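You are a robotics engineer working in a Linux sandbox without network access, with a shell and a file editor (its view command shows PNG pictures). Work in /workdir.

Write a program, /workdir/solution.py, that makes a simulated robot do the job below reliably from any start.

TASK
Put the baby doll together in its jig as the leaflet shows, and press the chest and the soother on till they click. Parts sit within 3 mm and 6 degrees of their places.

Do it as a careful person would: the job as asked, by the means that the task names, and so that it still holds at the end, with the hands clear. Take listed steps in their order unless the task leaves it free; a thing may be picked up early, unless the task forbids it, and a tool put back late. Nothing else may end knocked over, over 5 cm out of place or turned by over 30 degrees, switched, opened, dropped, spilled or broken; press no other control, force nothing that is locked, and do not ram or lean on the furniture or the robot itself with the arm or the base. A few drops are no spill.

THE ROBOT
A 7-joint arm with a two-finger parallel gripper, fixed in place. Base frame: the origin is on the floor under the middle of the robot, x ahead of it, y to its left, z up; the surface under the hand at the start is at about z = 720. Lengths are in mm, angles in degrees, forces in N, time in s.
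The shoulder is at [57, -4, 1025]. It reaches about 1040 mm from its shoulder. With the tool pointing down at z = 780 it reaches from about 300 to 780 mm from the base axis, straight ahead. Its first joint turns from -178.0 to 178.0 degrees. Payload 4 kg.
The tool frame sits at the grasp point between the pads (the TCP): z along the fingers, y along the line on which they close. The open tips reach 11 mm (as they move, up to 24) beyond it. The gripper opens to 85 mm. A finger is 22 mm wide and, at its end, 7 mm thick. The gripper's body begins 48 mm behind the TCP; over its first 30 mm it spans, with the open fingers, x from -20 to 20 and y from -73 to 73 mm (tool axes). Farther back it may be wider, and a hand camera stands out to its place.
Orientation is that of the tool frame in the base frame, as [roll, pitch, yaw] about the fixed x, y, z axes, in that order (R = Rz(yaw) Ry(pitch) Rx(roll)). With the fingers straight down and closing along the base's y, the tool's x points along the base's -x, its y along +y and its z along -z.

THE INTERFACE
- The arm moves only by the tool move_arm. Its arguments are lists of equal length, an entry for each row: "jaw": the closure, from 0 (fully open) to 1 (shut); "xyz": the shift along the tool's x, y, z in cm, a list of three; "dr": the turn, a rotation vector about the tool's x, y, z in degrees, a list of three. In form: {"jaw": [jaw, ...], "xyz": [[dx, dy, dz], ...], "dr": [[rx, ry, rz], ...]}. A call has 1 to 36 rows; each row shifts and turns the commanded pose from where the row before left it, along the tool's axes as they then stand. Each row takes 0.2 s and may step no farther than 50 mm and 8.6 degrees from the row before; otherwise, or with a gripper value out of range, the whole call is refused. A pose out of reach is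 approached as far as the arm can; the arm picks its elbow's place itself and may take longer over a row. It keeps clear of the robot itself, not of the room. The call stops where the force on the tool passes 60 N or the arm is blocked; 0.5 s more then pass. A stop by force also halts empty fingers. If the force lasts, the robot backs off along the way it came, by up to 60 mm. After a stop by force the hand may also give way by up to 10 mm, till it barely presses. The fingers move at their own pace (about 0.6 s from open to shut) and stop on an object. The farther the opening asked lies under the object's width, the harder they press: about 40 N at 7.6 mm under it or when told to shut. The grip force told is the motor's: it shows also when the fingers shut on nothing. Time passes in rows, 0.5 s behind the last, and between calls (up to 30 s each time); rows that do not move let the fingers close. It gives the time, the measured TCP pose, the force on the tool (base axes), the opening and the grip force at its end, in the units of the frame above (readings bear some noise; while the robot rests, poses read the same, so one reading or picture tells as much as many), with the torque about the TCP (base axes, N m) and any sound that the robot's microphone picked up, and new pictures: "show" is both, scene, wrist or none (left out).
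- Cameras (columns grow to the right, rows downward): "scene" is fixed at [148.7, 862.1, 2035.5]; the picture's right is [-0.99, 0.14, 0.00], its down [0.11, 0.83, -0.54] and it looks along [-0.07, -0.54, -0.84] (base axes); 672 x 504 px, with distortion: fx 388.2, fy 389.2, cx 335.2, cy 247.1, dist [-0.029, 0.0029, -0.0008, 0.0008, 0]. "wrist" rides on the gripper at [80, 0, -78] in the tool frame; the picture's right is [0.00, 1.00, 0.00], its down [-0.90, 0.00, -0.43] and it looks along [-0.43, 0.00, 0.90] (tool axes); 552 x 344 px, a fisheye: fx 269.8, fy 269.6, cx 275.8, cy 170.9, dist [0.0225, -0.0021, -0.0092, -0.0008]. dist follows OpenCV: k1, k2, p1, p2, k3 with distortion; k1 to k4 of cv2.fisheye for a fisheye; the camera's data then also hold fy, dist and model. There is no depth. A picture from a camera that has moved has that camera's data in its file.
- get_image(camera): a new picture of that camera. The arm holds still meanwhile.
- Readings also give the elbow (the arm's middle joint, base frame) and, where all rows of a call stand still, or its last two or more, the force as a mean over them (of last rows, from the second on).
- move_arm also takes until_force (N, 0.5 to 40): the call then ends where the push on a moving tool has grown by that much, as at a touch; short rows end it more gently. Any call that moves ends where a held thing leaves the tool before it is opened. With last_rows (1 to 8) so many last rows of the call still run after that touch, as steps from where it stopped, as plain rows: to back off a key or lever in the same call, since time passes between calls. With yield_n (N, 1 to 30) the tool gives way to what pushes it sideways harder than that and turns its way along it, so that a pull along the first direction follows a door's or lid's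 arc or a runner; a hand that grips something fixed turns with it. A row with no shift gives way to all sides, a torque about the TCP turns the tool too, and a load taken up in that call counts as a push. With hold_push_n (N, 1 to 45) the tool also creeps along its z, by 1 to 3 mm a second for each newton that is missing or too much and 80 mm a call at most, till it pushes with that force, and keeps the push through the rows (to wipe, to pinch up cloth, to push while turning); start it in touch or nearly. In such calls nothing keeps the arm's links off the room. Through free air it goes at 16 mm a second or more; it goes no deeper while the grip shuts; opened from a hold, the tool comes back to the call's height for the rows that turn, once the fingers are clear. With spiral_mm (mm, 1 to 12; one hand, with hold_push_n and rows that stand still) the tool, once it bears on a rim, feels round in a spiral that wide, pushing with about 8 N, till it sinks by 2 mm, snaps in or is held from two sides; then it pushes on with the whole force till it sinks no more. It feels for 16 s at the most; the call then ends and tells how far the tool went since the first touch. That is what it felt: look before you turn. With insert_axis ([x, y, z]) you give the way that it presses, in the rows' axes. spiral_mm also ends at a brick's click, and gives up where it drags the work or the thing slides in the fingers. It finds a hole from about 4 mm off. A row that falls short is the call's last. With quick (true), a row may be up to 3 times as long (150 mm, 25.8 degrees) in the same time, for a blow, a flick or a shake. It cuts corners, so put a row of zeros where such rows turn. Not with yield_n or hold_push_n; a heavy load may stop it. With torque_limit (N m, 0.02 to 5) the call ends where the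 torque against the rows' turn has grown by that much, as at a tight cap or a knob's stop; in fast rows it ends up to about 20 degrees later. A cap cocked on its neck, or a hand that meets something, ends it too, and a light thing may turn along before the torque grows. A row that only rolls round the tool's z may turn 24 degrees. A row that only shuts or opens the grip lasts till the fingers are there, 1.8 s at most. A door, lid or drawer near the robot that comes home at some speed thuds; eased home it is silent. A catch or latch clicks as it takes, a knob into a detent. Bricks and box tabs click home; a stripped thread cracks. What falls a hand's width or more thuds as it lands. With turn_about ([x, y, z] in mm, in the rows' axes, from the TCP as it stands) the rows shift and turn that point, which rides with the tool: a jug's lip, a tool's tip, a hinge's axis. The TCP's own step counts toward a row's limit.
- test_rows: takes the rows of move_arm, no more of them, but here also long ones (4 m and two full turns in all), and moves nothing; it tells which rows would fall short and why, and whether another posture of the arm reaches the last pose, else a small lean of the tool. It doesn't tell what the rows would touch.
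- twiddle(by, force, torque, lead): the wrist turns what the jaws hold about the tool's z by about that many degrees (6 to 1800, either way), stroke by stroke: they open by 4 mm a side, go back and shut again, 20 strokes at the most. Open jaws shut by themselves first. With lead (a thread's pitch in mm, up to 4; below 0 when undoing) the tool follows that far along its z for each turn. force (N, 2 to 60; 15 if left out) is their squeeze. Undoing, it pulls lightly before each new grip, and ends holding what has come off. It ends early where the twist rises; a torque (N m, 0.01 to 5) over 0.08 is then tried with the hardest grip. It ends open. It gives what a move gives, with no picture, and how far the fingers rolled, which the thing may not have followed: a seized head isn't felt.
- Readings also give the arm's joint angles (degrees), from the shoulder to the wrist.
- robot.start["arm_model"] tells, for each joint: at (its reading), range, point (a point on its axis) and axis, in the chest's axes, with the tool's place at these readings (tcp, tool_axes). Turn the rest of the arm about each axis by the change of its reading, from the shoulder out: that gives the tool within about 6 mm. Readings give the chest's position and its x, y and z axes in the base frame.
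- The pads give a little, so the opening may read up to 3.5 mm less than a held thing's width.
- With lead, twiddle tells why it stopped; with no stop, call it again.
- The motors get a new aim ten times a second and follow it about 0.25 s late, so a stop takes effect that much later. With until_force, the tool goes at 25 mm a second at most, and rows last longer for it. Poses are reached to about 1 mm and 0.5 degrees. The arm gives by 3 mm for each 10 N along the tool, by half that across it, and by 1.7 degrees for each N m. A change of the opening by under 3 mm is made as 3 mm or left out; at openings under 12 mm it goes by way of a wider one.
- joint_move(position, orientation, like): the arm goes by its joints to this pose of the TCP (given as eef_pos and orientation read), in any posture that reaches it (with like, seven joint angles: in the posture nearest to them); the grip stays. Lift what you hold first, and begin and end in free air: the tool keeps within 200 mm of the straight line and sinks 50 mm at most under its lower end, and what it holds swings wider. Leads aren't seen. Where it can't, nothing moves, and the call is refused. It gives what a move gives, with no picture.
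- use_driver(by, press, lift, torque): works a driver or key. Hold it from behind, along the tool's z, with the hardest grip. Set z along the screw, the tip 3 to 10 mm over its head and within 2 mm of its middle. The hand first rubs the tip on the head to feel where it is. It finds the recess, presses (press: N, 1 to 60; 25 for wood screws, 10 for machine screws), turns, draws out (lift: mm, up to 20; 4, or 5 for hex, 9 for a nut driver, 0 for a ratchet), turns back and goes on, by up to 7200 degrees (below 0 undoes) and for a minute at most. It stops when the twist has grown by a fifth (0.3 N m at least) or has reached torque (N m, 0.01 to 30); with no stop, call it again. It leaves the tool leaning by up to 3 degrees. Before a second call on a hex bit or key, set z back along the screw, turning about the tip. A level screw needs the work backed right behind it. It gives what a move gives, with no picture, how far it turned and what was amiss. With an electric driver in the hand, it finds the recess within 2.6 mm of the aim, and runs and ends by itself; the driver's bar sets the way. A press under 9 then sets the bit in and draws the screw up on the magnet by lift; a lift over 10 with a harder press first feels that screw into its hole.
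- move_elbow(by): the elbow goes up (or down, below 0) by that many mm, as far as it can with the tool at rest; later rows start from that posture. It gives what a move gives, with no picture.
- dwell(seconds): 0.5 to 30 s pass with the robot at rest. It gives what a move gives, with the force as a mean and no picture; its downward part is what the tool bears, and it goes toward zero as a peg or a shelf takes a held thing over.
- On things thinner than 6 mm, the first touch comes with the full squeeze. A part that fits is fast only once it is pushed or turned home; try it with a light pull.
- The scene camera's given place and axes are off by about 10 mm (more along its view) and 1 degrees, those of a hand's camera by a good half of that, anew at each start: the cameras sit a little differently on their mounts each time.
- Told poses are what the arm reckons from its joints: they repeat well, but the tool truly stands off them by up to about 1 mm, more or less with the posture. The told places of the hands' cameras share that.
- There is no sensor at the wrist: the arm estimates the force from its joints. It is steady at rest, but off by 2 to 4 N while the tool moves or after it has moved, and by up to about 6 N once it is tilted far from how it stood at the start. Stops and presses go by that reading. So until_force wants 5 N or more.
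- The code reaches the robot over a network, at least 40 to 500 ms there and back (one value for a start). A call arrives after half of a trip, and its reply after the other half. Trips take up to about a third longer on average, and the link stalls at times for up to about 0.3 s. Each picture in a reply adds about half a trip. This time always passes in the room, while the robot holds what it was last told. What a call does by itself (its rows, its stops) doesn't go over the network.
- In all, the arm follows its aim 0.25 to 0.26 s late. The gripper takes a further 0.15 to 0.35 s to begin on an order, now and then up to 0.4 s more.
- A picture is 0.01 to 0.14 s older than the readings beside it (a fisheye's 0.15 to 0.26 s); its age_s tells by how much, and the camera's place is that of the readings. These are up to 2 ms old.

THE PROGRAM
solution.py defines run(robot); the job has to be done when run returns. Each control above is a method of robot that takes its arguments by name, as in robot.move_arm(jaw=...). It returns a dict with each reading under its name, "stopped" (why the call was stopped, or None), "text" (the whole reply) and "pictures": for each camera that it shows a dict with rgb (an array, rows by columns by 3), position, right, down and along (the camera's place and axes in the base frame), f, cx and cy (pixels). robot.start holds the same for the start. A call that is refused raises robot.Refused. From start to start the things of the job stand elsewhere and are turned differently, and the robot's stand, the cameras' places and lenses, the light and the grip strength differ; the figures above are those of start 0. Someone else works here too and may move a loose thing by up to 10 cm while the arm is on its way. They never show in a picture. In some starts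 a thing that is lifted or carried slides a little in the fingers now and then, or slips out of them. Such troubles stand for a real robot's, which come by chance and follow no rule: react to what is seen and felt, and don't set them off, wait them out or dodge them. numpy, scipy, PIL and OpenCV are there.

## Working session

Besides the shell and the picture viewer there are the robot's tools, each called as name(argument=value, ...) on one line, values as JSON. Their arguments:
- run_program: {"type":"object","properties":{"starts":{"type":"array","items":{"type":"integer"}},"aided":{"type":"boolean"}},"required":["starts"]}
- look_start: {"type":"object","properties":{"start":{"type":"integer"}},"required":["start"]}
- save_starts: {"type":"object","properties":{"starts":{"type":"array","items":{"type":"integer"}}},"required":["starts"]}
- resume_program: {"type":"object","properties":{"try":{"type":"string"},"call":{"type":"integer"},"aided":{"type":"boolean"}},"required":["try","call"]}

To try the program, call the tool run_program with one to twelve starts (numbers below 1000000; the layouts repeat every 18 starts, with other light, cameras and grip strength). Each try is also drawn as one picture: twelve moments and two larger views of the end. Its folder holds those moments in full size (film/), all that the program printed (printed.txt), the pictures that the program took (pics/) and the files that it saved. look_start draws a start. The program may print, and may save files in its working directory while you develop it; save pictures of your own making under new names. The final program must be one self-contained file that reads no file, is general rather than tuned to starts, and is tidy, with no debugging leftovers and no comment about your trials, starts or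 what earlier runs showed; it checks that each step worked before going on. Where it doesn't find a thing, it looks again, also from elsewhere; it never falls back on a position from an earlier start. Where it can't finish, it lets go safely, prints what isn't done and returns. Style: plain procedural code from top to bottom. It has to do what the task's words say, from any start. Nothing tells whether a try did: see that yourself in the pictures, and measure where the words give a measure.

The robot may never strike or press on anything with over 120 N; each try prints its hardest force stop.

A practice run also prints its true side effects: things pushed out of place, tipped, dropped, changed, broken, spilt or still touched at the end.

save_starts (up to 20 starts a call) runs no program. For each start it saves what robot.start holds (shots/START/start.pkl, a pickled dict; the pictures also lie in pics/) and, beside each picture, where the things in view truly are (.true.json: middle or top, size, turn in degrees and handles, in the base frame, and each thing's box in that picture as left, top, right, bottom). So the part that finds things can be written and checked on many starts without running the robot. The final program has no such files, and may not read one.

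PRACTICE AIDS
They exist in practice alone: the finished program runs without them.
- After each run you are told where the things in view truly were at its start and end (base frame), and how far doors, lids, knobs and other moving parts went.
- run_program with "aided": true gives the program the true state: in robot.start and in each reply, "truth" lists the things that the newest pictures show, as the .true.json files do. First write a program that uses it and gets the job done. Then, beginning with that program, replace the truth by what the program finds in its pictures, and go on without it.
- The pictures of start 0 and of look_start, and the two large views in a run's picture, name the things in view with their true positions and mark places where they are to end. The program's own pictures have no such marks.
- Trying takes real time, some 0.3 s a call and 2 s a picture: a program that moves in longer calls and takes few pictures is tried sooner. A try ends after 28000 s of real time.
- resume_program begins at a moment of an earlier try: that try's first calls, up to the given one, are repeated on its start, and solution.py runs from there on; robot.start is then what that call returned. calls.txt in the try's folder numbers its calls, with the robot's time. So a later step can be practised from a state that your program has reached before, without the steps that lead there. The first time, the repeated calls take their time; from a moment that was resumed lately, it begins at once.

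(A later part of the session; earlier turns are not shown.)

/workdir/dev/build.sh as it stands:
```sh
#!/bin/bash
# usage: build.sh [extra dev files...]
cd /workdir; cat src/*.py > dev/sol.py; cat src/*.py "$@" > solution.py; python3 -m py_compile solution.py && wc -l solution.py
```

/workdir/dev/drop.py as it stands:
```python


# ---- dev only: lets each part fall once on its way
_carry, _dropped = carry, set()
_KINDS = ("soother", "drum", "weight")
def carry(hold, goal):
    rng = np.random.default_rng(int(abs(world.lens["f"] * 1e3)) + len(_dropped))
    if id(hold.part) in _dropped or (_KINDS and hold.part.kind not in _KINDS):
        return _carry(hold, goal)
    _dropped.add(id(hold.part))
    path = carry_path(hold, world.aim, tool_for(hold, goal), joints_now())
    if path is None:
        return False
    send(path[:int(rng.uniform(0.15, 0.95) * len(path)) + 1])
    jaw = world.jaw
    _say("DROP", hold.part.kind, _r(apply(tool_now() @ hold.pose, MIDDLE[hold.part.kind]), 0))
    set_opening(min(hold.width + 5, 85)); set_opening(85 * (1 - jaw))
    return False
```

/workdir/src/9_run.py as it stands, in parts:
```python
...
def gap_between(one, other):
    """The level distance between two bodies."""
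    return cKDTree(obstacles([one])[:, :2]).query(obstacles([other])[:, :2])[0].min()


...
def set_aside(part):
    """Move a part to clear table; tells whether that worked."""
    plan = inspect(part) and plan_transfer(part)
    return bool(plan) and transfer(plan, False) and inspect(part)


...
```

```bash
cd /workdir; cat src/6_*.py src/7_*.py
```

```text
# ----------------------------------------------------------- finding parts

# Turns that lay a part on the other sides on which it can come to rest.
ROLLS = [(angle, 0, 0) for angle in range(30, 360, 30)]
OTHER_SIDES = {"back": [(180, 0, 0)], "chest": [(180, 0, 0)], "head": ROLLS,
               "right leg": ROLLS, "left leg": ROLLS, "right arm": [(180, 0, 0)], "left arm": [(180, 0, 0)],
               "weight": [(0, 90, 0)], "drum": [(0, 90, 0)], "soother": [(0, 45, 0), (0, 98, 0), (0, 180, 0)]}
SURVEYS = (((-150, -270), (60, -290), (-170, 0), (-150, 280), (60, 200), (60, 390)),
           ((20, 0), (0, -150), (-80, -450), (-280, -150), (-280, 150), (-80, 470), (-30, 150)))
CLOSE_VIEWS = ((0, 55, 165), (0, -55, 165))
SLANT_VIEWS = ((-90, 0, 155),)
WIDE_VIEWS = ((-50, 110, 240), (40, 0, 240), (-50, -110, 240))
JIG_BEVEL = 0.5
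SOUGHT = ("green", "skin", "red", "pink", "steel", "lips")
SEEN_AS = np.array([{"ring": "green", "mirror": "steel", "cream": "steel"}.get(name, name) for name in PALETTE])


def evidence(picture):
    """For each pixel, how well it suits each colour sought, if nothing known explains it, and the ground."""
    share, drawn = shares(picture), stencil(picture, everything(), 1)
    pads, light = np.float32(drawn == PALETTE.index("pad")) * share["pad"], picture.image[..., 1] + 1
    pad_light = cv2.blur(light * pads, (41, 41)) / (cv2.blur(pads, (41, 41)) + 1e-3)
    bare_pad = (pads > 0) & (abs(pad_light / light - 1) < 0.13)
    layers = [share[c] * np.where((SEEN_AS == c)[drawn], 0.25, np.where(bare_pad, 0.05, 1)) for c in SOUGHT]
    return np.float32(np.dstack(layers + [np.maximum(share["table"] + share["wood"], drawn > 0)]))


@lru_cache(maxsize=None)
def template(kind, side, cell):
    """A part on one of its sides from above: its pose, its top's height and masks for its colours."""
    pose = frame(turn=side) @ frame(-MIDDLE[kind])
    pose = raised(pose, -apply(pose, POINTS[kind])[:, 2].min())
    grid, colours = relief(body(kind, pose), cell)
    names = SEEN_AS[colours]
    masks = {k: names == name for k, name in enumerate(SOUGHT) if np.sum(names == name) > 4}
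    masks[len(SOUGHT)] = surround(colours > 0, cell)
    return pose, np.median(grid[colours > 0, 2]), masks


def candidates(kind, side, grid, map_at, grounds, count):
    """Poses at which the template of a part on one of its sides agrees best with the maps."""
    pose, height, masks = template(kind, side, grid[0, 1, 0] - grid[0, 0, 0])
    yaws = [0] if kind in ROUND and side[1] % 180 == 0 else range(0, 360, 15 if kind in ROUND else 10)
    scores = np.array([[match([maps[k] for k in masks], list(masks.values()), yaw,
                              maps[-2:] if kind in ROUND else None) for yaw in yaws]
                       for maps in (map_at(6 * round((ground + height) / 6)) for ground in grounds)])
    for _ in range(count):
        level, turn, row, column = np.unravel_index(scores.argmax(), scores.shape)
        yield scores.max(), frame(grid[row, column] + (0, 0, grounds[level]), (0, 0, yaws[turn])) @ pose
        near = np.linalg.norm(grid - grid[row, column], axis=-1) < RADIUS[kind]
        alike = abs(wrap(np.subtract(yaws, yaws[turn]))) < 45
        scores[np.ix_(range(len(grounds)), alike, near.any(1), near.any(0))] = 0


def best_views(pictures, point, count):
    """The pictures that show a point from nearest and steepest."""
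    def merit(picture):
        offset, uv = camera_of(picture)[:3, 3] - point, project(picture, point)
        free = in_view(uv, 25) and not hidden_by_hand(picture)[int(uv[1]), int(uv[0])]
        return free * offset[2] ** 3 / np.linalg.norm(offset) ** 4
    return [picture for picture in sorted(pictures, key=merit)[-count:] if merit(picture) > 0]


def colour_credit(part, pictures):
    """How well the pictures have a part's colours where it is thought to be, from 0 to 1."""
    likes = {}
    for picture in pictures:
        drawn = stencil(picture, [part]) * ~hidden_by_hand(picture)
        for index in set(drawn.flat) - {0}:
            colour = SEEN_AS[index]
            like = likeness(hue_of(picture.image[drawn == index]), colour)
            likes.setdefault(colour, []).extend(np.maximum(like, 0.5 * (PALETTE[index] == "mirror")))
    weights = [len(values) ** 0.3 for values in likes.values()]
    return np.average([np.mean(values) for values in likes.values()], weights=weights) if likes else 0.0


def slack_for(part, shift, height, tilt, yaw):
    return shift, shift, height, tilt, tilt, 0.01 if part.kind in ROUND else yaw


def judge(part, pictures):
    """Fit a candidate to the pictures and tell how well they bear it out, from 0 to 1."""
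    views = best_views(pictures, middle(part), 4)
    if not views:
        return 0.0
    edges = fit(part, views, slack_for(part, 6, 4, 0.3, 10), everything(), (10, 6, 3), part.pose[:3, :3], 3.0)
    if part.kind != "weight" or tilt_of(part.pose) > 30:
        edges = fit(part, views, slack_for(part, 4, 4, 8, 8), everything(), (5, 3, 2), part.pose[:3, :3], 3.0)
    return edges * colour_credit(part, views) * min(0.5 + 0.2 * len(views), 1)


def afloat_or_buried(part):
    centre, bottom = middle(part), corners(part.shape, part.pose)[:, 2].min()
    ground = ground_at(plane(centre, 2, RADIUS[part.kind] / 2), everything())
    return ground[2, 2] > centre[2] or not table_height() - 5 < bottom < ground.max() + 18


def prior(part):
    """How likely a part is to lie like this: less so on its side, and far less on a loose part or a clamp."""
    perched = (any(from_above(other, middle(part))[1] for other in loose_parts() if other.kind != "back")
               or from_above(world.jig, middle(part))[1] == PALETTE.index("clamp"))
    return (0.88 if tilt_of(part.pose) > 25 else 1) * (0.45 if perched else 1)


def search(parts, pictures, centre, reach, any_side):
    """Seek these parts round a place and set the poses of those that are found; tells whether all are."""
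    for part in parts:
        part.known = part.level = False
    for is_round, cell, grounds in ((False, 3.0, (0, 18, 36)), (True, 1.5, (0, 6, 12, 18, 24, 36, 48))):
        wanted = [part for part in parts if (part.kind in ROUND) == is_round]
        if not wanted or not pictures:
            continue
        grid = plane((*centre[:2], table_height()), int(reach / cell), cell)
        layers = [evidence(picture) for picture in pictures]
        map_at = lru_cache(maxsize=None)(lambda height: overhead_map(pictures, layers, grid + (0, 0, height)))
        grounds = [ground for ground in grounds if ground < 13 or any_side and reach < 250]
        guesses = [(0.7, body(part.kind, part.pose)) for part in wanted]
        for kind in sorted({part.kind for part in wanted}):
            for side in [(0, 0, 0)] + OTHER_SIDES[kind] * any_side:
                found = candidates(kind, side, grid, map_at, grounds, 6 if kind in ("weight", "back") else 3)
                guesses += [(score, body(kind, pose)) for score, pose in found if score > 0.45]
        credits = [(score ** 0.5 * judge(guess, pictures) * prior(guess), guess)
                   for score, guess in guesses if not afloat_or_buried(guess)]
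        for credit, guess in sorted(credits, key=lambda pair: -pair[0]):
            part = next((part for part in wanted if part.kind == guess.kind and not part.known), None)
            apart = all(np.linalg.norm(middle(other) - middle(guess)) > 12 for other in everything()[1:])
            if part and credit > 0.3 and apart and not afloat_or_buried(guess):
                part.pose, part.known = guess.pose, True
    return all(part.known for part in parts)


def find_parts(earlier=()):
    """Survey the table for the parts whose places are not known; tells whether all are found."""
    pictures = list(earlier)
    for spots in SURVEYS:
        pictures += survey(spots)
        if earlier:
            calibrate(pictures, (4, 3, 2))
        for any_side in (False, True):
            if search([part for part in world.parts if not part.known], pictures, middle(world.jig), 480, any_side):
                return True
    return False


def forget(part):
    """A part is no longer where it was thought to be, and may be anywhere near there."""
    part.known = part.level = part.placed = False
    map_free_space()
    near = np.linalg.norm((plane((0, 0, 0), UNSEEN_COUNT, UNSEEN_CELL) - middle(part))[..., :2], axis=-1) < 130
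    world.unseen[near] = np.maximum(world.unseen[near], 35)


def flip(part):
    part.pose = part.pose @ turned(frame(), (180, 0, 0), MIDDLE[part.kind])


def set_level(part, height, views):
    """Stand a part upright at a height, and fit only its place and heading to the views."""
    part.pose = turned(part.pose, turn_between(part.pose[:3, 2], Z_AXIS), middle(part))
    part.pose[2, 3] = height
    return fit(part, views, slack_for(part, 2, 0.02, 0.01, 2), everything(), (4, 2.5, 2))


def shown_in(part, picture):
    """Whether a picture bears out the part's outline, as far as that is in view."""
    gaps = find_edges(picture, *outline(part, picture, everything(), 2.0), 2.5)
    return len(gaps) < 12 or np.mean(abs(gaps) < 1.5) > 0.35


def refit(part, views):
    """Fit a part closely to some views, level if it stands on flat ground; tells whether they agree."""
    if not views:
        return False
    upright = tilt_of(part.pose) < 20
    tilt = 0.3 if upright and part.kind == "weight" else 5
    share = fit(part, views, slack_for(part, 4, 4, tilt, 5), everything(), axes=part.pose[:3, :3])
    points = POINTS[part.kind]
    ground = ground_at(apply(part.pose, points[points[:, 2] < points[:, 2].min() + 2]), everything(but=part))
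    height = np.percentile(ground, 90)
    part.level = (not part.placed and tilt_of(part.pose) < 8 and np.mean(abs(ground - height) < 0.3) > 0.7
                  and abs(middle(part)[2] - MIDDLE[part.kind][2] - height) < 3.5)
    if part.level:
        share = set_level(part, height + JIG_BEVEL * (height > table_height()), views)
    return share > (0.6 if part.level else 0.5) and all(shown_in(part, view) for view in views)


def hole_contrast(drum, picture):
    """How much darker the ring of holes is than the rest of the drum's top."""
    top = (0, 0, 2 * MIDDLE["drum"][2])
    holes, plain = (lathe(top, Z_AXIS, *((0, radius) for radius in radii)) for radii in ((5.8, 6.8), (3.2, 9.6)))
    red = [sample(picture.image, project(picture, apply(drum.pose, ring)))[:, 0].mean() for ring in (holes, plain)]
    return 1 - red[0] / red[1]


def tell_ends(part, views):
    """Settle which end of a cylinder is its top: either for a weight, that with the holes for the drum."""
    if part.pose[:3, 2] @ (Z_AXIS - 0.5 * outward(middle(part))) < 0:
        flip(part)
    if part.kind == "drum":
        if tilt_of(part.pose) > 30:
            centre, axis = middle(part), part.pose[:3, 2]
            views = filter(None, views + [look(centre, 130 * axis + (0, 0, 120))])
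            views = [max(views, key=lambda view: unit(camera_of(view)[:3, 3] - centre) @ axis)]
        if np.mean([hole_contrast(part, view) for view in views]) < 0.05:
            flip(part)
            part.level = False


def examine(part):
    """Settle a part's pose from close by, seeking it if it has moved; tells whether it is found."""
    for _ in range(4):
        centre = middle(part)
        views = world.views = views_round(centre, CLOSE_VIEWS)
        if not (part.known and refit(part, views) and (part.level or part.placed)):
            views += views_round(centre, SLANT_VIEWS)
            if not search([part], views, centre, 130, True):
                forget(part)
                if not search([part], views_round(centre, WIDE_VIEWS), centre, 240, True):
                    find_parts()
                if not part.known:
                    return False
                continue
            if np.linalg.norm((middle(part) - centre)[:2]) > 40 or not refit(part, views):
                continue
        if part.kind in ("weight", "drum"):
            tell_ends(part, views)
        return True
    return False


def moved_parts(views, but):
    """Loose parts that these views should show, and do not."""
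    def gone(part):
        near = [view for view in best_views(views, middle(part), 3)
                if np.linalg.norm(camera_of(view)[:3, 3] - middle(part)) < 280]
        return near and max(colour_credit(part, [view]) for view in near) < 0.35
    return [part for part in loose_parts(but) if gone(part)]


def still_there(part, picture):
    before = middle(part)
    share = fit(part, [picture], slack_for(part, 2, 0.02, 0.01, 2), everything(), (5, 3, 2))
    return share > 0.4 and np.linalg.norm(middle(part) - before) < 3


# ---------------------------------------------------------------- planning

def mirrored_grips(grips):
    return [((x, -y, z), -heading, *rest) for (x, y, z), heading, *rest in grips]


# A point between the pads, the direction along them, the part's width there, a cost,
# and the angles by which the hand may be rolled about that direction.
SIDES, ENDS, ALL_ROUND = (0,), (90,), range(-84, 96, 12)
LEG_GRIPS = [((37, -7.7, 10.7), -25, 22.5, 0, ALL_ROUND), ((42, -9.8, 10.4), -25, 22, 1, ALL_ROUND),
             ((60, -11.4, 9), 8.4, 18.5, 8, ALL_ROUND),
             *(((80, -10, 23), heading, 14.8, 10, SIDES) for heading in (45, 90, 135))]
ARM_GRIPS = [((0.3, -21.5, 9), 94, 18.4, 0, ALL_ROUND), ((3, -24.2, 8.5), 0, 48.4, 10, SIDES)]
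GRIPS = {
    "back": [((2, 0, 17), 0, 57.6, 0, SIDES), ((2, 0, 9), 0, 57.6, 3, SIDES), ((0, 0, 17), 90, 75.6, 9, SIDES)],
    "chest": [((5, 0, 10), 0, 57.4, 0, SIDES), ((5, 0, 4), 0, 57.4, 6, SIDES), ((0, 0, 10), 90, 75.4, 12, SIDES)],
    "weight": [((0, 0, 23), 0, 16, 0, SIDES), ((0, 0, 13), 0, 16, 4, SIDES), ((2, 0, 13), 0, 26, 4, ENDS)],
    "drum": [((0, 0, 23), 0, 25.8, 0, SIDES), ((0, 0, 13), 0, 25.8, 4, SIDES), ((4, 0, 13), 0, 26, 4, ENDS)],
    "soother": [((0, 0, 13), 0, 12, 0, SIDES), ((0, 0, 5.5), 0, 14, 8, SIDES), ((0, 0, 8), 0, 16, 12, ENDS)],
    "head": [((-45, 0, 28), 0, 58, 0, ALL_ROUND), ((-50, 0, 28), 0, 58, 2, ALL_ROUND),
             ((-44, 0, 28), 35, 57, 10, SIDES), ((-44, 0, 28), -35, 57, 10, SIDES)],
    "right leg": LEG_GRIPS, "left leg": mirrored_grips(LEG_GRIPS),
    "right arm": ARM_GRIPS, "left arm": mirrored_grips(ARM_GRIPS),
}
FLOORS = (-99, 2.5, 5, 8, 12, 17, 20.5, 22)
HOVER, OPEN_BY, RELEASE_BY, STEEPEST, LEAST_HAND_COST = 60, 11, 6, 62, 1.9
RELEASE_TILTS = np.array([frame(turn=(roll, 0, 0)) @ tool_pose((0, 0, 0), 0, lean)
                          for roll in range(-36, 37, 12) for lean in range(-60, 61, 12)])
DIRECTIONS = np.vstack([-Z_AXIS, ball((0, 0, 0), 1, 1500)])


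def tilt_cost(tool):
    return 0.5 * (np.degrees(np.arccos(np.clip(-tool[..., 2, 2], -1, 1))) / 9) ** 1.7


def on_end(part):
    """Whether a round part stands on an end, so that it can be taken from any side."""
    return part.kind in ROUND and abs(part.pose[2, 2]) > 0.93


def pad_places(part, approach, width):
    """Tool poses for an approach to a point, with costs: the pads reach past the point as far as
    the ground allows, and each of the floors in the part's own frame. The soother, which may stand
    in a tight spot, is also taken with the pads' edges and corners."""
    slide, depth = np.meshgrid(np.arange(-10, 10.1), np.arange(1, 11.1, 0.5))
    costs = 45 / np.sqrt((12 - abs(slide)) * (depth + 1)) - 3.75

    def lowest(pose):
        x, y, z, height = pose[2]
        return height + x * slide - 11 * abs(x) - abs(y) * (width + OPEN_BY + 15) / 2 + z * depth

    above = lowest(part.pose @ approach) - apply(part.pose, POINTS[part.kind])[:, 2].min()
    level, lattice = lowest(approach), (slide % 2 == 0) & np.isin(depth, (1.5, 2.5, 4, 6))
    best = set(np.flatnonzero(lattice & (above >= 1.5) & (part.kind == "soother")))
    sides = (True, slide > 4, slide < -4) if part.kind in ROUND and approach[2, 2] < -0.95 else (True,)
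    for margin, floor, side in product((1.5, 6), FLOORS, sides):
        allowed = (above >= margin) & (level >= floor) & side
        if allowed.any():
            best.add(np.where(allowed, costs, np.inf).argmin())
    return [(approach @ frame((slide.flat[k], 0, depth.flat[k] - tip_reach(width))), costs.flat[k]) for k in best]


def grips(part):
    """Ways to hold a part as it lies: the tool's pose in the part's frame, the width and a cost."""
    for contact, heading, width, cost, rolls in GRIPS[part.kind]:
        rolls = SIDES if rolls is ALL_ROUND and tilt_of(part.pose) < 10 else rolls
        for roll, side, lean in product(rolls, (0,) if on_end(part) else (0, 180), range(-180, 180, 12)):
            approach = frame(contact, (0, 0, heading)) @ frame(turn=(roll, 0, 0)) @ tool_pose((0, 0, 0), side, lean)
            tool = part.pose @ approach
            if angle_between(tool[:3, 2], -Z_AXIS) < STEEPEST and abs(tool[2, 1]) < 0.6:
                for grip, extra in pad_places(part, approach, width):
                    yield grip, width, cost + extra + 15 * tool[2, 1] ** 2 + tilt_cost(tool)


def backed_off(pose, distance=HOVER):
    return pose @ frame((0, 0, -distance))


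def hand_cost(pose, opening, cloud):
    """How tight or doubtful a place is for the hand; infinite where it cannot go."""
    opening = min(round(opening), 85)
    hand = hand_shape(opening)
    if (not within_reach(pose) or tilt_of(pose) < 180 - STEEPEST
            or corners(hand, pose)[:, 2].min() < table_height() + 0.8):
        return np.inf
    gap = clearance(hand, pose, cloud, 6.0)
    if gap < 0.5:
        return np.inf
    roll = abs(wrap(heading_and_tilt(pose)[0] - azimuth(pose[:3, 3])))
    return 12 / (gap + 0.3) + 200 * blind_share(pose, opening) + max(roll - 150, 0) / 5


def pick_option(pose, width, all_round, others):
    """The cost of closing on a part, the pose and the opening: narrower where there is little room.

    Where a pick has missed, like ones cost more, and so do finger tips over anything unknown."""
    misses = [miss for miss in world.missed_picks if np.linalg.norm((pose - miss)[:3, 3]) < 50]

    def approach_cost(opening):
        return hand_cost(pose, opening, all_round) + (100 * blind_tips(pose, opening) if misses else 0)

    opening, cost = min(width + OPEN_BY, 85), hand_cost(pose, width, others)
    if cost < np.inf:
        wide = approach_cost(opening)
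        narrow = np.inf if wide < 12 else 5 + approach_cost(width + RELEASE_BY)
        cost, opening = max(cost, min(wide, narrow)), opening if wide <= narrow else width + RELEASE_BY
    for miss in misses:
        apart = np.linalg.norm((pose - miss)[:3] @ (0, 0, tip_reach(width), 1))
        cost += 25 * np.exp(-apart ** 2 / 30) * (pose[:3, 1] @ miss[:3, 1]) ** 8
    return cost, pose, opening


def spins(pose, free):
    return [pose @ frame(turn=(0, 0, spin)) for spin in (range(0, 360, 15) if free else (0,))]


def filled(points, count):
    """The points, and more of them in between."""
    few = points[::max(len(points) // count, 1)]
    return np.vstack([points, ((few[:, None] + few) / 2).reshape(-1, 3)])


def carry_path(hold, start, end, joints):
    """A path close over the terrain for the hand with a part in it, up to a pose above the end; or None."""
    ground = cv2.dilate(terrain(hold.part, 35), np.ones((3, 3))) + table_height()
    width, best = round(hold.width), (0.12, None)
    points = np.vstack([filled(apply(hold.pose, POINTS[hold.part.kind]), 20)]
                       + [filled(part.points, 8) for part in hand_shape(width)])
    for laps, margin, detour in product(laps_between(joints, start, end), (11, 40, 80), (0, 90)):
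        across = [start] + line(start, end, laps, step=16)
        index = np.arange(len(across))
        bulge = np.minimum(detour, 16 * np.minimum(index, index[::-1]))
        across = [shifted(pose, -inward * outward(pose[:3, 3])) for pose, inward in zip(across, bulge)]
        lifts = [(ground[cells_of(cloud)] - cloud[:, 2]).max() + margin
                 for cloud in (apply(pose, points) for pose in across)]
        heights = np.maximum(lifts, 8 + 16 * (index == index[-1])) + [pose[2, 3] for pose in across]
        heights = (heights - 8 * np.maximum(abs(index[:, None] - index) - 1, 0)).max(1)
        across = [drawn_in(raised(pose, height - pose[2, 3])) for pose, height in zip(across, heights)]
        blind = max(blind_share(pose, width) for pose in across)
        path = line(start, across[0], step=10) + across
        if blind < best[0] - 0.01 and follow(joints, path + line(across[-1], end), room=4) is not None:
            best = blind, path
            if blind < 0.02:
                break
    return best[1]


def free_spots(part, count=5):
    """Places on clear table, well within reach, where a part can be set down; each with a cost."""
    grid = plane((0, 0, table_height()), UNSEEN_COUNT, UNSEEN_CELL)
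    taken = (terrain(part, 0) > 0) | (world.unseen > 15)
    room = cv2.distanceTransform(np.uint8(~taken), cv2.DIST_L2, 5) * UNSEEN_CELL - RADIUS[part.kind]
    radius = np.linalg.norm((grid - world.arm.points[0])[..., :2], axis=-1)
    way = np.linalg.norm(grid - middle(part), axis=-1) + np.linalg.norm(grid - middle(world.jig), axis=-1) / 2
    cost = way / 60 + np.maximum(65 - room, 0) / 5 + np.maximum(abs(radius - 560) - 90, 0) / 8 + 100 * (room < 18)
    for _ in range(count):
        spot = grid[np.unravel_index(cost.argmin(), cost.shape)]
        yield cost.min(), spot
        cost[np.linalg.norm(grid - spot, axis=-1) < 70] = np.inf


@lru_cache(maxsize=None)
def landing_costs(kind):
    """For each of the DIRECTIONS that may point down when a part is let go, how badly it then settles.

    The soother stands only if it is set down quite upright; else it tumbles."""
    tilt = np.degrees(np.arccos(-DIRECTIONS[:, 2]))
    if kind == "soother":
        return (tilt > 1) * 50 + (tilt > 125) * 50
    volumes = [ConvexHull(part.points).volume for part in SHAPES[kind]]
    centre = np.average([part.points.mean(0) for part in SHAPES[kind]], 0, volumes)
    height, cosines = (DIRECTIONS @ (POINTS[kind] - centre).T).max(1), DIRECTIONS @ DIRECTIONS.T
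    rest = np.where(cosines > np.cos(np.radians(11)), height, np.inf).argmin(1)
    for _ in range(7):
        rest = rest[rest]
    tilt = np.minimum(tilt, 180 - tilt) if kind == "weight" else tilt
    near = cosines > np.cos(np.radians(14))
    return 0.5 * (near @ tilt[rest]) / near.sum(1) + 0.6 * tilt


def table_releases(part, grip, width, spots):
    """The best tilts at which to set a part down so that it ends upright: a cost, and tool poses with costs.

    A part that will end on its side is best left with its top towards the robot, for the next grip."""
    held, downs = inverse(grip), -RELEASE_TILTS[:, 2, :3]
    under = (downs @ apply(held, POINTS[part.kind]).T).max(1)
    hand = corners(hand_shape(min(round(width + RELEASE_BY), 85)), frame())
    drop = np.maximum((downs @ hand.T).max(1) + 1.5 - under, 0)
    landings = landing_costs(part.kind)[(downs @ held[:3, :3] @ DIRECTIONS.T).argmax(1)]
    costs = landings + tilt_cost(RELEASE_TILTS) + 2 * drop

    def poses(k):
        for (cost, spot), heading in product(spots, range(0, 360, 30)):
            tool = frame(turn=(0, 0, heading)) @ RELEASE_TILTS[k]
            over_spot = shifted(tool, spot - apply(tool @ held, MIDDLE[part.kind]) * (1, 1, 0))
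            facing = 6 * (1 + unit((tool @ held)[:2, 2]) @ outward(spot)[:2]) * (landings[k] > 40)
            yield cost - spots[0][0] + facing, raised(over_spot, under[k] + drop[k])

    return [(costs[k] + spots[0][0], poses(k)) for k in np.argsort(costs)[:3]]


def doll_releases(part, grip, goal):
    return [(tilt_cost(goal @ grip), ((0, pose @ grip) for pose in spins(goal, part.kind in ROUND)))]


def turn_cost(start, end):
    return abs(wrap(heading_and_tilt(start)[0] - heading_and_tilt(end)[0])) / 90


def cheapest(pairs, count):
    return sorted((pair for pair in pairs if pair[0] < np.inf), key=lambda pair: pair[0])[:count]


def attitude(pose):
    return tuple(pose[:3, :3].round(2).flat)


def transfer_options(part, goal, limit, barred):
    """The cheapest pairs of tool poses at which to take a part, in no barred attitude, and to let it go."""
    all_round, others = obstacles(everything()), obstacles(everything(but=part))
    spots, options = list(free_spots(part)), []
    ways = [(cost, grip, width, table_releases(part, grip, width, spots) if goal is None
             else doll_releases(part, grip, goal)) for grip, width, cost in grips(part)]
    for cost, grip, width, releases in sorted(ways, key=lambda way: way[0] + way[3][0][0]):
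        if cost + releases[0][0] + 2 * LEAST_HAND_COST > limit:
            break
        picks = cheapest((pick_option(pose @ grip, width, all_round, others)
                          for pose in spins(part.pose, on_end(part)) if attitude(pose @ grip) not in barred), 10)
        for landing, poses in releases:
            if picks and cost + landing + picks[0][0] + LEAST_HAND_COST < limit:
                places = cheapest(((extra + hand_cost(pose, width + RELEASE_BY, others), pose)
                                   for extra, pose in poses), 10)
                options += cheapest(((cost + landing + first + second + turn_cost(pick, place), pick, place, grip,
                                      width, opening) for (first, pick, opening), (second, place)
                                     in product(picks, places)), 12)
        options = cheapest((option for option in options if option[0] < limit), 80)
        if len(options) == 80:
            limit = options[-1][0] + 0.01
    return options


def plan_transfer(part, goal=None, limit=np.inf):
    """The best way to take a part to its goal, or else to clear table; None if there is none."""
    for view in world.views:
        view.clear = None
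    map_free_space()
    if part.kind in ROUND and not on_end(part):
        part.pose = part.pose @ frame(turn=(0, 0, np.degrees(np.arctan2(part.pose[2, 1], part.pose[2, 0]))))
    barred = set()
    for _ in range(4):
        options = transfer_options(part, goal, limit, barred)
        for _, pick, place, grip, width, opening in options:
            hold = SimpleNamespace(part=part, pose=inverse(grip), width=width)
            for joints in ways_of_standing(backed_off(pick)):
                at_pick = follow(joints, line(backed_off(pick), pick))
                if at_pick is not None and carry_path(hold, pick, place, at_pick):
                    part.pose = pick @ hold.pose
                    return SimpleNamespace(hold=hold, opening=opening, joints=joints, goal=place @ hold.pose)
            barred.add(attitude(pick))
        if not options:
            break
    return None
```

```bash
cd /workdir; cat src/8_*.py src/9_*.py; cat dev/rec.py dev/trace.py dev/sm.sh dev/tr.sh
```

```text
# ---------------------------------------------------------------- handling

# How far above its place a part is sure to have entered, and its play there along x and y.
FITS = {"back": (1.9, (1.2, 1.2)), "weight": (4.3, (0.5, 0.5)), "drum": (4.3, (0.5, 0.5)),
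        "right leg": (3.5, (1.5, 0.7)), "left leg": (3.5, (1.5, 0.7)), "head": (3.5, (1.5, 0.7)),
        "right arm": (3.5, (0.7, 1.5)), "left arm": (3.5, (0.7, 1.5)),
        "chest": (5, (0.7, 0.7)), "soother": (2.8, (0.7, 0.7))}
POCKET_DEPTH, HARDEST_PUSH = 7.1, 48


def holding():
    return world.reply["width"] > 85 * (1 - world.jaw) + 4


def tool_for(hold, pose):
    return pose @ inverse(hold.pose)


def pick_up(plan):
    """Grip a part as planned; tells whether it is in the fingers."""
    hold, part, opening = plan.hold, plan.hold.part, plan.opening
    if not travel(backed_off(tool_for(hold, part.pose)), plan.joints, opening):
        return False
    set_opening(opening)
    if not still_there(part, take_picture()):
        return False
    pick = tool_for(hold, part.pose)
    if move(backed_off(pick, 38), step=12):
        move(pick, step=3, until_force=7)
    if np.linalg.norm((tool_now() - pick)[:3, 3]) < 3:
        set_opening(max(hold.width - 14, 0))
        if holding() and abs(world.reply["width"] - hold.width) < 6:
            planned, hold.pose = hold.pose, inverse(tool_now()) @ part.pose
            hold.pose[1, 3] += (apply(planned, MIDDLE[part.kind]) - apply(hold.pose, MIDDLE[part.kind]))[1]
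            return True
        set_opening(opening)
    world.missed_picks.append(pick)
    part.known = False
    move(backed_off(world.aim), step=12)
    return False


def carry(hold, goal):
    """Take the held part to a pose above its goal; tells whether it got there."""
    path = carry_path(hold, world.aim, tool_for(hold, goal), joints_now())
    return (path is not None and send(path) and move(raised(tool_for(hold, goal), 24), step=8) and holding()
            and np.linalg.norm((tool_now() - world.aim)[:3, 3]) < 6)


def see_in_hand(hold, gripped, picture, trust):
    """Find how the part sits in the fingers; tells whether it is seen there.

    It counts as having slid from where it was gripped if that fits better by more than the trust."""
    part, results = hold.part, []
    roll = 0.01 if part.kind in ROUND else 2
    for slack, spans, bonus in (((1, 1, 0.03, 0.05, 0.05, roll), (7, 4, 2.5, 2), trust),
                                ((3, 0.7, 3, 0.5, 6, roll), (12, 8, 5, 3, 2, 2), 0)):
        part.pose = picture.tool @ gripped
        share = fit(part, [picture], slack, everything(), spans, picture.tool[:3, :3])
        results.append((share + bonus if share > 0.45 else 0, part.pose))
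    share, part.pose = max(results, key=lambda result: result[0])
    if share:
        hold.pose = inverse(picture.tool) @ part.pose
    return share > 0


def sighted(taker, picture):
    """The pose of the body that takes a part, corrected by a picture if that shows it well."""
    before = taker.pose
    share = fit(taker, [picture], slack_for(taker, 1, 0.02, 0.01, 0.05), everything(), (4, 2.5, 2))
    seen, taker.pose = taker.pose, before
    return seen if share > 0.8 and np.linalg.norm((seen - before)[:3, 3]) < 1.5 else before


def lower(place):
    """Go down to a pose and on until the tool touches; gives where it then is, from that pose."""
    if move(raised(place, 10.5), step=2.5, until_force=6):
        move(raised(place, -5), step=1.0, until_force=5)
    return (tool_now() - place)[:3, 3]


def push_home():
    """From a touch, push straight down with growing force until it clicks; then ease off."""
    touch, idle = tool_now(), np.array(world.reply["wrist_force"])
    jacobian = forward(joints_now())[1]
    give = jacobian[:3] @ jacobian[2]
    for _ in range(26):
        force, drift = world.reply["wrist_force"] - idle, (tool_now() - touch)[:3, 3]
        if world.clicked or force[2] > HARDEST_PUSH or drift[2] < -7:
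            break
        step = -2 * give / give[2] * (0.6, 0.6, 1) + (0.3 * force - 0.7 * drift) * (1, 1, 0)
        if not send([shifted(world.aim, step)], rest=1):
            break
    move(tool_now(), step=3)
    return world.clicked


def insert(hold, goal, ray):
    """Lower a part into its place. While it lands on the rim, lift it and try the likeliest spot left.

    The picture's ray tells the way in which the part's place is least sure."""
    kind, place = hold.part.kind, tool_for(hold, goal)
    entered, play = FITS[kind]
    slant = (ray @ goal[:3, :2]) / abs(ray[2])
    along = unit(slant)
    spots = plane((0, 0, 0), 15, 0.2).reshape(-1, 3)[:, :2]
    fits = np.linalg.norm((spots[:, None] - spots) / play, axis=-1) < 1
    untried, centre, bias, highest = np.ones(len(spots)), np.zeros(2), np.zeros(2), -np.inf
    for _ in range(9 if kind in ROUND else 4):
        spread = np.hypot((spots - centre) @ along / 0.8, (spots - centre) @ (-along[1], along[0]) / 0.45)
        spot = spots[(fits @ (untried / (1 + spread ** 2 / 6) ** 4)).argmax()]
        aim = shifted(place, goal[:3, :2] @ (spot - bias))
        move(raised(aim, 15), step=5)
        reached = (lower(aim) + (aim - place)[:3, 3]) @ goal[:3, :3]
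        if not holding() or reached[2] > 14:
            break
        inside = world.clicked or reached[2] < max(entered, highest - 4)
        if inside and kind != "soother":
            return True
        if inside and push_home():
            move(raised(aim, -0.5), step=1.5)
            return True
        highest = max(highest, reached[2])
        if kind in ("weight", "drum"):
            centre = -0.7 * np.clip(highest - POCKET_DEPTH, -3, 3) * slant
        untried[np.linalg.norm((spots - reached[:2]) / play, axis=1) < 1] *= 0.2
        bias += 0.4 * (reached[:2] - spot)
        move(raised(world.aim, 3), step=3)
    return False


def seat(hold, goal):
    """Put the held part into its place, sighting it against the body that takes it; tells whether it is in."""
    part, gripped = hold.part, hold.pose
    place = inverse(part.taker.pose) @ goal
    for trust in (0.25, 0) if part.kind in ROUND else (0.1, 0):
        if not (holding() and move(raised(tool_for(hold, goal), 24), step=8)):
            return False
        picture = take_picture()
        if not see_in_hand(hold, gripped, picture, trust):
            return False
        goal = sighted(part.taker, picture) @ place
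        if insert(hold, goal, unit(middle(part) - camera_of(picture)[:3, 3])):
            return True
    return part.kind not in ROUND and holding() and lower(tool_for(hold, goal))[2] < 10


def set_down(hold):
    """Lower the held part onto clear table if that can be reached, else onto what is under it."""
    hold.part.pose = tool_now() @ hold.pose
    cloud = obstacles(everything(but=hold.part))
    releases = table_releases(hold.part, inverse(hold.pose), hold.width, list(free_spots(hold.part)))
    places = [(cost + extra + hand_cost(pose, hold.width + RELEASE_BY, cloud) + turn_cost(world.aim, pose), pose)
              for cost, poses in releases for extra, pose in poses]
    for _, place in cheapest(places, 20):
        if carry(hold, place @ hold.pose):
            lower(place)
            return
        if not holding():
            return
    move(raised(world.aim, table_height() - world.aim[2, 3]), step=3, until_force=6)


def let_go(hold):
    """Open the fingers, unless the part has slipped out of them, and draw them clear."""
    hold.part.pose = tool_now() @ hold.pose
    hold.part.level = False
    if holding():
        set_opening(world.reply["width"] + RELEASE_BY)
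        move(backed_off(world.aim, 16), step=4)
        move(backed_off(world.aim, HOVER - 16), step=20)
    else:
        move(drawn_in(raised(world.aim, HOVER)), step=12)
    world.hold = None


def transfer(plan, into_doll):
    """Pick a part up and put it down as planned; tells whether all went so."""
    if not pick_up(plan):
        return False
    hold = world.hold = plan.hold
    world.clicked = False
    done = carry(hold, plan.goal) and (not into_doll or seat(hold, plan.goal))
    if not done:
        send([], rest=3)
        if holding():
            set_down(hold)
    elif not into_doll:
        lower(tool_for(hold, plan.goal))
    done = done and holding()
    let_go(hold)
    if not done:
        forget(hold.part)
    return done


def touch_top(part, poses):
    """Bring the shut finger tips down on a part in the best of these poses; tells whether they got there."""
    cloud = obstacles(everything(but=part))
    costs = [hand_cost(pose, 0, cloud) + tilt_cost(pose) + turn_cost(world.aim, pose) for pose in poses]
    for _, pose in cheapest(zip(costs, poses), 24):
        joints = next(ways_of_standing(raised(pose, 25)), None)
        if joints is not None and travel(raised(pose, 25), joints, 0):
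            set_opening(0)
            lower(pose)
            return True
    return False


def press(part):
    """Push a part down with the shut finger tips until it clicks."""
    top = apply(part.pose, (0, 0, POINTS[part.kind][:, 2].max()))
    if touch_top(part, [raised(tool_pose(top, heading), tip_reach(0)) for heading in range(0, 360, 15)]):
        push_home()
        move(raised(world.aim, HOVER), step=10)


def draw_nearer(part):
    """Slide a part that is too far off to be gripped towards the robot, under the finger tips."""
    surface = obstacles([part])
    top = surface[(surface[:, 2] - np.linalg.norm((surface - middle(part))[:, :2], axis=1)).argmax()]
    poses = [tool_pose(top, azimuth(top), lean) @ frame((11, 0, -tip_reach(0))) for lean in (24, 36, 48, 60)]
    if not touch_top(part, poses):
        return False
    move(raised(world.aim, -2.5))
    move(shifted(world.aim, -80 * outward(top)), step=5)
    move(raised(world.aim, HOVER), step=10)
    part.pose = shifted(part.pose, -80 * outward(top))
    forget(part)
    return True


# ------------------------------------------------------------------ the job

# The leaflet's steps: the part, what takes it, and its place in the frame of that.
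STEPS = (("back", "jig", (0, 0, 12.6)),
         ("weight", "back", (15.2, 11.3, 3.5)), ("weight", "back", (15.2, -11.3, 3.5)),
         ("drum", "back", (-12.2, 0, 3.5)),
         ("right leg", "back", (31.1, -14, 3)), ("left leg", "back", (31.1, 14, 3)),
         ("right arm", "back", (-21.75, -22, 6)), ("left arm", "back", (-21.75, 22, 6)),
         ("head", "back", (-31.1, 0, -6.3)), ("chest", "back", (0, 0, 19.7)),
         ("soother", "head", (-25.5, 0, 51.5)))
PRESSED = ("chest", "soother")


def begin(robot):
    start = robot.start
    world.robot, world.reply, world.aim, world.jaw = robot, start, tool_of(start), 0.0
    world.arm, world.lens, world.mount = read_arm(start), start["pictures"]["wrist"], told_mount(start)
    world.gains, world.clicked, world.hold, world.missed_picks = white_balance(world.lens["rgb"]), False, None, []
    world.unseen = np.full((2 * UNSEEN_COUNT + 1,) * 2, UNSEEN_TOP)
    world.jig, world.parts, world.pictures = body("jig", frame((0, 0, 720))), [], []
    for kind, taker, place in STEPS:
        part = body(kind, frame())
        part.taker, part.place = next(p for p in [world.jig] + world.parts if p.kind == taker), frame(place)
        world.parts.append(part)
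    keep_picture(start)


def goal_of(part):
    """Where a part belongs. The limbs and the head, which can swivel on their pegs, go in line with the jig."""
    goal = part.taker.pose @ part.place
    if part.kind != "chest" and part.kind not in ROUND:
        goal[:3, :3] = world.jig.pose[:3, :3]
    return goal


def in_place(part, shift=2.5, turn=5.0, proud=0.0):
    """Whether a part sits in its place; one that is yet to be pressed home may stand proud of it."""
    error = inverse(goal_of(part)) @ part.pose
    x, y, z = apply(error, MIDDLE[part.kind]) - MIDDLE[part.kind]
    return (np.linalg.norm((x, y, z - np.clip(z, 0, proud))) < shift
            and (tilt_of(error) if part.kind in ROUND else np.linalg.norm(turn_of(error))) < turn)


def gap_between(one, other):
    """The level distance between two bodies."""
    return cKDTree(obstacles([one])[:, :2]).query(obstacles([other])[:, :2])[0].min()


def inspect(part):
    """Examine a part, and follow up the loose ones that are seen to have moved; tells whether it is found."""
    found, views = examine(part), world.views
    for other in moved_parts(views, part):
        forget(other)
        examine(other)
    world.views = views
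    return found


def measure_taker(part):
    """Measure anew how the back or the head lies, whichever takes this part; tells whether it is there."""
    taker, before = part.taker, part.taker.pose
    views = world.views = [] if taker is world.jig else views_round(middle(taker), CLOSE_VIEWS)
    if not views:
        return True
    if taker.kind == "back":
        share = set_level(taker, goal_of(taker)[2, 3], views)
    else:
        share = fit(taker, views, slack_for(taker, 3, 1, 3, 3), everything())
    if share < 0.55:
        taker.pose = before
    return share > 0.3


def review(part):
    """After a mishap, see anew where the loose parts are, the lost ones first; tells whether the doll is there."""
    for other in sorted(world.parts, key=lambda other: other.known):
        if not other.placed and not (other is part and other.known):
            examine(other)
    return measure_taker(part)


def set_aside(part):
    """Move a part to clear table; tells whether that worked."""
    plan = inspect(part) and plan_transfer(part)
    return bool(plan) and transfer(plan, False) and inspect(part)


def advance(part, limit):
    """Make one move towards seating a part: clear its place, put it in, or set it down to grip it anew.

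    Tells whether the move went as planned."""
    target = body(part.kind, goal_of(part))
    near = sorted(loose_parts(but=part), key=lambda other: gap_between(other, target))
    if near and gap_between(near[0], target) < 20:
        return set_aside(near[0])
    if part.kind == "soother":
        plan = plan_transfer(part, target.pose, limit + 30)
    else:
        ready = part.level if part.kind in ROUND else tilt_of(part.pose) < 15
        plan = ready and plan_transfer(part, target.pose, limit)
    if plan:
        part.placed = transfer(plan, True)
        return part.placed
    if part.set_down and part.level and near and gap_between(near[0], target) < 60:
        return set_aside(near[0])
    plan = plan_transfer(part)
    if plan:
        part.set_down = transfer(plan, False)
        return part.set_down
    if not within_reach(tool_pose(middle(part), 0)):
        return draw_nearer(part)
    return bool(near) and set_aside(min(near, key=lambda other: gap_between(other, part)))


def put_in(part):
    """Go on until a part is seen in its place, and has clicked if it is to; tells whether it is."""
    part.set_down, reseated, world.clicked = False, 0, False
    for attempt in range(16):
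        if not inspect(part):
            return False
        must_press = part.kind in PRESSED and not world.clicked
        if part.kind in PRESSED and world.clicked and in_place(part, 4, 15):
            part.placed = True
        else:
            lenient = 1 + 0.2 * min(reseated, 2)
            reseated += part.placed
            part.placed = in_place(part, 2.5 * lenient, 5 * lenient, 3 * must_press)
        if not part.placed:
            if not (advance(part, 30 + 6 * attempt) or review(part)):
                return False
        elif must_press and reseated < 4:
            press(part)
        else:
            return not must_press
    return False


def check_inside(parts, views):
    """Look the parts in the back over, and seat anew those that have shifted; tells whether all sit."""
    shifted_parts = [part for part in parts if not (refit(part, views) and in_place(part))]
    return all(put_in(part) for part in shifted_parts)


def assemble():
    """Do the leaflet's steps; gives what is not done, or None."""
    if not locate_jig():
        return "the jig was not found"
    find_parts(world.pictures[1:])
    for step, part in enumerate(world.parts):
        if not measure_taker(part):
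            return f"the {part.taker.kind} has left its place in the jig"
        if part.kind == "chest" and not check_inside(world.parts[1:step], world.views):
            return "a part in the back is out of its place, so the chest and the soother are not on"
        if not put_in(part):
            return "not in place: " + ", ".join(other.kind for other in world.parts[step:])
    return None


def run(robot):
    begin(robot)
    try:
        problem = assemble()
    except robot.Refused as refusal:
        problem = f"the robot refused a move ({refusal})"
        world.aim = tool_now()
        if world.hold:
            set_down(world.hold)
            let_go(world.hold)
    move(overhead(world.aim))
    print(f"Not done: {problem}." if problem else "The doll is together; the chest and the soother have clicked.")


# ---- dev only: recorder
import pickle as _pk, time as _tm, traceback as _tb
_LOG = []
_keep, _run = keep_picture, run


def keep_picture(reply):
    pic = _keep(reply)
    _LOG.append(dict(rgb=reply["pictures"]["wrist"]["rgb"], tool=pic.tool.copy(), width=pic.width, q=reply["joint angles"], t=reply["time_s"],
                     truth=reply.get("truth"), mount=world.mount.copy(), jig=world.jig.pose.copy(),
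                     parts=[(p.kind, p.pose.copy()) for p in world.parts], by=[f.name for f in _tb.extract_stack()[-6:-1]]))
    pic.index = len(_LOG) - 1
    return pic


def run(robot):
    t0 = _tm.process_time()
    try:
        _run(robot)
    finally:
        print("cpu", round(_tm.process_time() - t0), "sim", world.reply["time_s"], "pics", len(_LOG))
        _pk.dump(dict(log=_LOG, start={k: v for k, v in robot.start.items()}, mount=world.mount, jig=world.jig.pose,
                      parts=[(p.kind, p.pose) for p in world.parts]), open("log.pkl", "wb"))


# ---- dev only: tracing
_NAMES = {"doll back": "back", "doll chest": "chest", "doll head": "head", "left doll arm": "left arm", "right doll arm": "right arm",
          "left doll leg": "left leg", "right doll leg": "right leg", "steel weight": "weight", "voice drum": "drum", "soother": "soother"}
_TR = open("trace.txt", "w")
def _say(*a):
    print(f"[{world.reply['time_s']:.0f} p{len(_LOG)-1}]", *a, file=_TR, flush=True)
def _r(v, n=1): return np.round(np.asarray(v, float), n).tolist()
def _ps(pose): return f"{_r(pose[:3,3])} r{_r(turn_of(pose))}"
def _truth(part):
    for d in _LOG[::-1][:1]:
        c = [t for t in d["truth"] or [] if _NAMES.get(t["name"]) == part.kind]
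        if c:
            t = min(c, key=lambda t: np.linalg.norm(middle(part) - t["centre"]))
            yaw = np.degrees(np.arctan2(part.pose[1, 0], part.pose[0, 0]))
            return f"ERR {_r(middle(part) - t['centre'])} yaw {'' if part.kind in ROUND else round(wrap(yaw - t['yaw']),1)} truetilt {t['tilt']}"
    return ""
def _wrap(name, after):
    f = globals().get(name)
    if f is None: return
    def g(*a, **k):
        b = [x.pose.copy() for x in a[:1] if hasattr(x, "pose")]
        t = _tm.process_time(); r = f(*a, **k)
        after(r, b[0] if b else None, _tm.process_time() - t, *a, **k)
        return r
    globals()[name] = g
def _afit(r, b, t, thing, pictures, *a, **k):
    caller = _tb.extract_stack()[-3].name
    if caller in ("refit", "see_in_hand", "sighted", "measure_taker", "set_level", "still_there"):
        _say("  fit", caller, thing.kind, len(pictures), f"sc {r:.2f} mv", _r(middle(thing) - apply(b, MIDDLE[thing.kind])), _r(turn_of(thing.pose @ inverse(b))), _truth(thing))
_wrap("fit", _afit)
def _asend(r, b, t, path, *a, **k):
    rp = world.reply; txt = rp["text"]
    snd = [l for l in txt.splitlines() if "heard" in l]
    if (rp["stopped"] and ("changed by as much" not in rp["stopped"] or _tb.extract_stack()[-4].name != "lower")) or snd:
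        _say("  send", _tb.extract_stack()[-4].name, "STOP", (rp["stopped"] or "")[:60], snd, "at", _r(rp["eef_pos"],0), "F", rp["wrist_force"], "w", rp["width"])
_wrap("send", _asend)
def _aplan(r, b, t, part, goal=None, *a):
    if r is None: return _say("PLAN", part.kind, "aside" if goal is None else "doll", f"{t:.1f}s None")
    pick, place = tool_for(r.hold, part.pose), tool_for(r.hold, r.goal)
    _say("PLAN", part.kind, "aside" if goal is None else "doll", f"{t:.1f}s cost 0 pick {_r(pick[:3,3],0)} h{heading_and_tilt(pick)[0]:.0f} t{180-tilt_of(pick):.0f} grip {_r(inverse(r.hold.pose)[:3,3])} place {_r(place[:3,3],0)} h{heading_and_tilt(place)[0]:.0f} t{180-tilt_of(place):.0f} parttilt {tilt_of(r.goal):.0f}")
_wrap("plan_transfer", _aplan)
_wrap("pick_up", lambda r, b, t, plan: _say("PICK", plan.hold.part.kind, r, "w", world.reply["width"], "f", world.reply["grasp_force"]))
_wrap("carry", lambda r, b, t, *a: r or _say("CARRY failed"))
_wrap("lower", lambda r, b, t, *a: _say("  lower", _r(r, 2), "F", world.reply["wrist_force"], "w", world.reply["width"]))
_wrap("insert", lambda r, b, t, hold, goal, ray: _say("INSERT", hold.part.kind, r, _r((tool_now() @ hold.pose - goal)[:3, 3], 2), "ray", _r(ray, 2)))
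_wrap("change_posture", lambda r, b, t, *a: _say("  posture", _r(joints_now(), 0)))
_wrap("push_home", lambda r, b, t, *a: _say("PUSH", r, world.reply["eef_pos"], world.reply["wrist_force"]))
_wrap("forget", lambda r, b, t, part: _say("FORGET", part.kind, _tb.extract_stack()[-3].name))
_wrap("set_down", lambda r, b, t, hold: _say("SETDOWN", hold.part.kind))
_wrap("draw_nearer", lambda r, b, t, part: _say("DRAG", part.kind))
_wrap("travel", lambda r, b, t, *a: r or _say("TRAVEL failed"))
_wrap("look", lambda r, b, t, *a, **k: r or _say("LOOK failed"))
_wrap("shown_in", lambda r, b, t, part, *a: r or _say("  not shown", part.kind))
_wrap("tell_ends", lambda r, b, t, part, *a: part.kind == "drum" and _say("  ends", round(tilt_of(part.pose)), _r([hole_contrast(part, v) for v in a[0]], 2)))
_wrap("search", lambda r, b, t, parts, pics, c, reach, a: _say("SEARCH", reach, a, r, f"{t:.0f}s", *[f"{p.kind} {p.known} t{tilt_of(p.pose):.0f} {_truth(p)}" for p in parts if len(parts) < 3 or not p.known]))
_wrap("calibrate", lambda r, b, t, *a: _say("CAL", round(r, 2), _ps(world.jig.pose), _r(world.mount[:3, 3])))
_wrap("examine", lambda r, b, t, part, *a: _say("EXAM", part.kind, r, "level" * int(part.level), *(("OFF", _r(apply(inverse(goal_of(part)) @ part.pose, MIDDLE[part.kind]) - MIDDLE[part.kind]), _r(turn_of(inverse(goal_of(part)) @ part.pose))) if part.placed else ("at", _r(middle(part), 0), "tilt", round(tilt_of(part.pose))))))
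_wrap("put_in", lambda r, b, t, part: _say("DONE" if r else "FAILED", part.kind))
_wrap("review", lambda r, b, t, part: _say("REVIEWED", part.kind))
#!/bin/bash
# summary of runs: sm.sh 015
for d in /workdir/runs/$1_start*; do echo "== $(basename $d) $(tail -2 $d/printed.txt | cut -c1-90 | tr '\n' ' ')"; awk '
/ lower \[/{n++}
/INSERT/{printf "%s%s:%d%s ", substr($4,1,1), ($4=="left"||$4=="right")?substr($5,1,1):"", n, ($0~/False/)?"F":""; n=0}
/PLAN.* aside/{printf "S(%s)%s ", $4, ($0~/None/)?"None":""; n=-1}
/PICK/{n=0}
/PICK.*False/{printf "pickF "}
/left the tool/{printf "SLIP "}
/FORGET/{printf "forget(%s,%s) ", $4, $NF}
/SETDOWN/{printf "SETDOWN "}
/REVIEWED/{printf "REV "}
/ DROP /{printf "\n   DROP(%s) ", $4}
/DRAG/{printf "DRAG "}
/failed/{printf "%sF ", $3}
/PUSH False/{printf "pushF "}
/SEARCH (130|240)/{printf "s%s ", ($0~/True True/)?"":"F"}
/FAILED/{printf "FAILED "}
END{print ""}' $d/trace.txt; done
#!/bin/bash
# compact trace
sed -E 's/ \| wrist_force.*position: \[[^]]*\] \| chest axes: \[\[.*\]\]//; s/; the commanded pose.*one//' /workdir/runs/$1/trace.txt | grep -E "${2:-.}" | cut -c1-${3:-200}
```

```bash
cd /workdir; python3 - <<'E'
p='src/9_run.py'
s=open(p).read()
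old="""    return bool(near) and set_aside(min(near, key=lambda other: gap_between(other, part)))
"""
new="""    near.sort(key=lambda other: gap_between(other, part))
    return bool(near) and gap_between(near[0], part) < 60 and set_aside(near[0])
"""
assert old in s
open(p,'w').write(s.replace(old,new))
E
dev/build.sh dev/rec.py dev/trace.py dev/drop.py
```

```text
2063 solution.py
```

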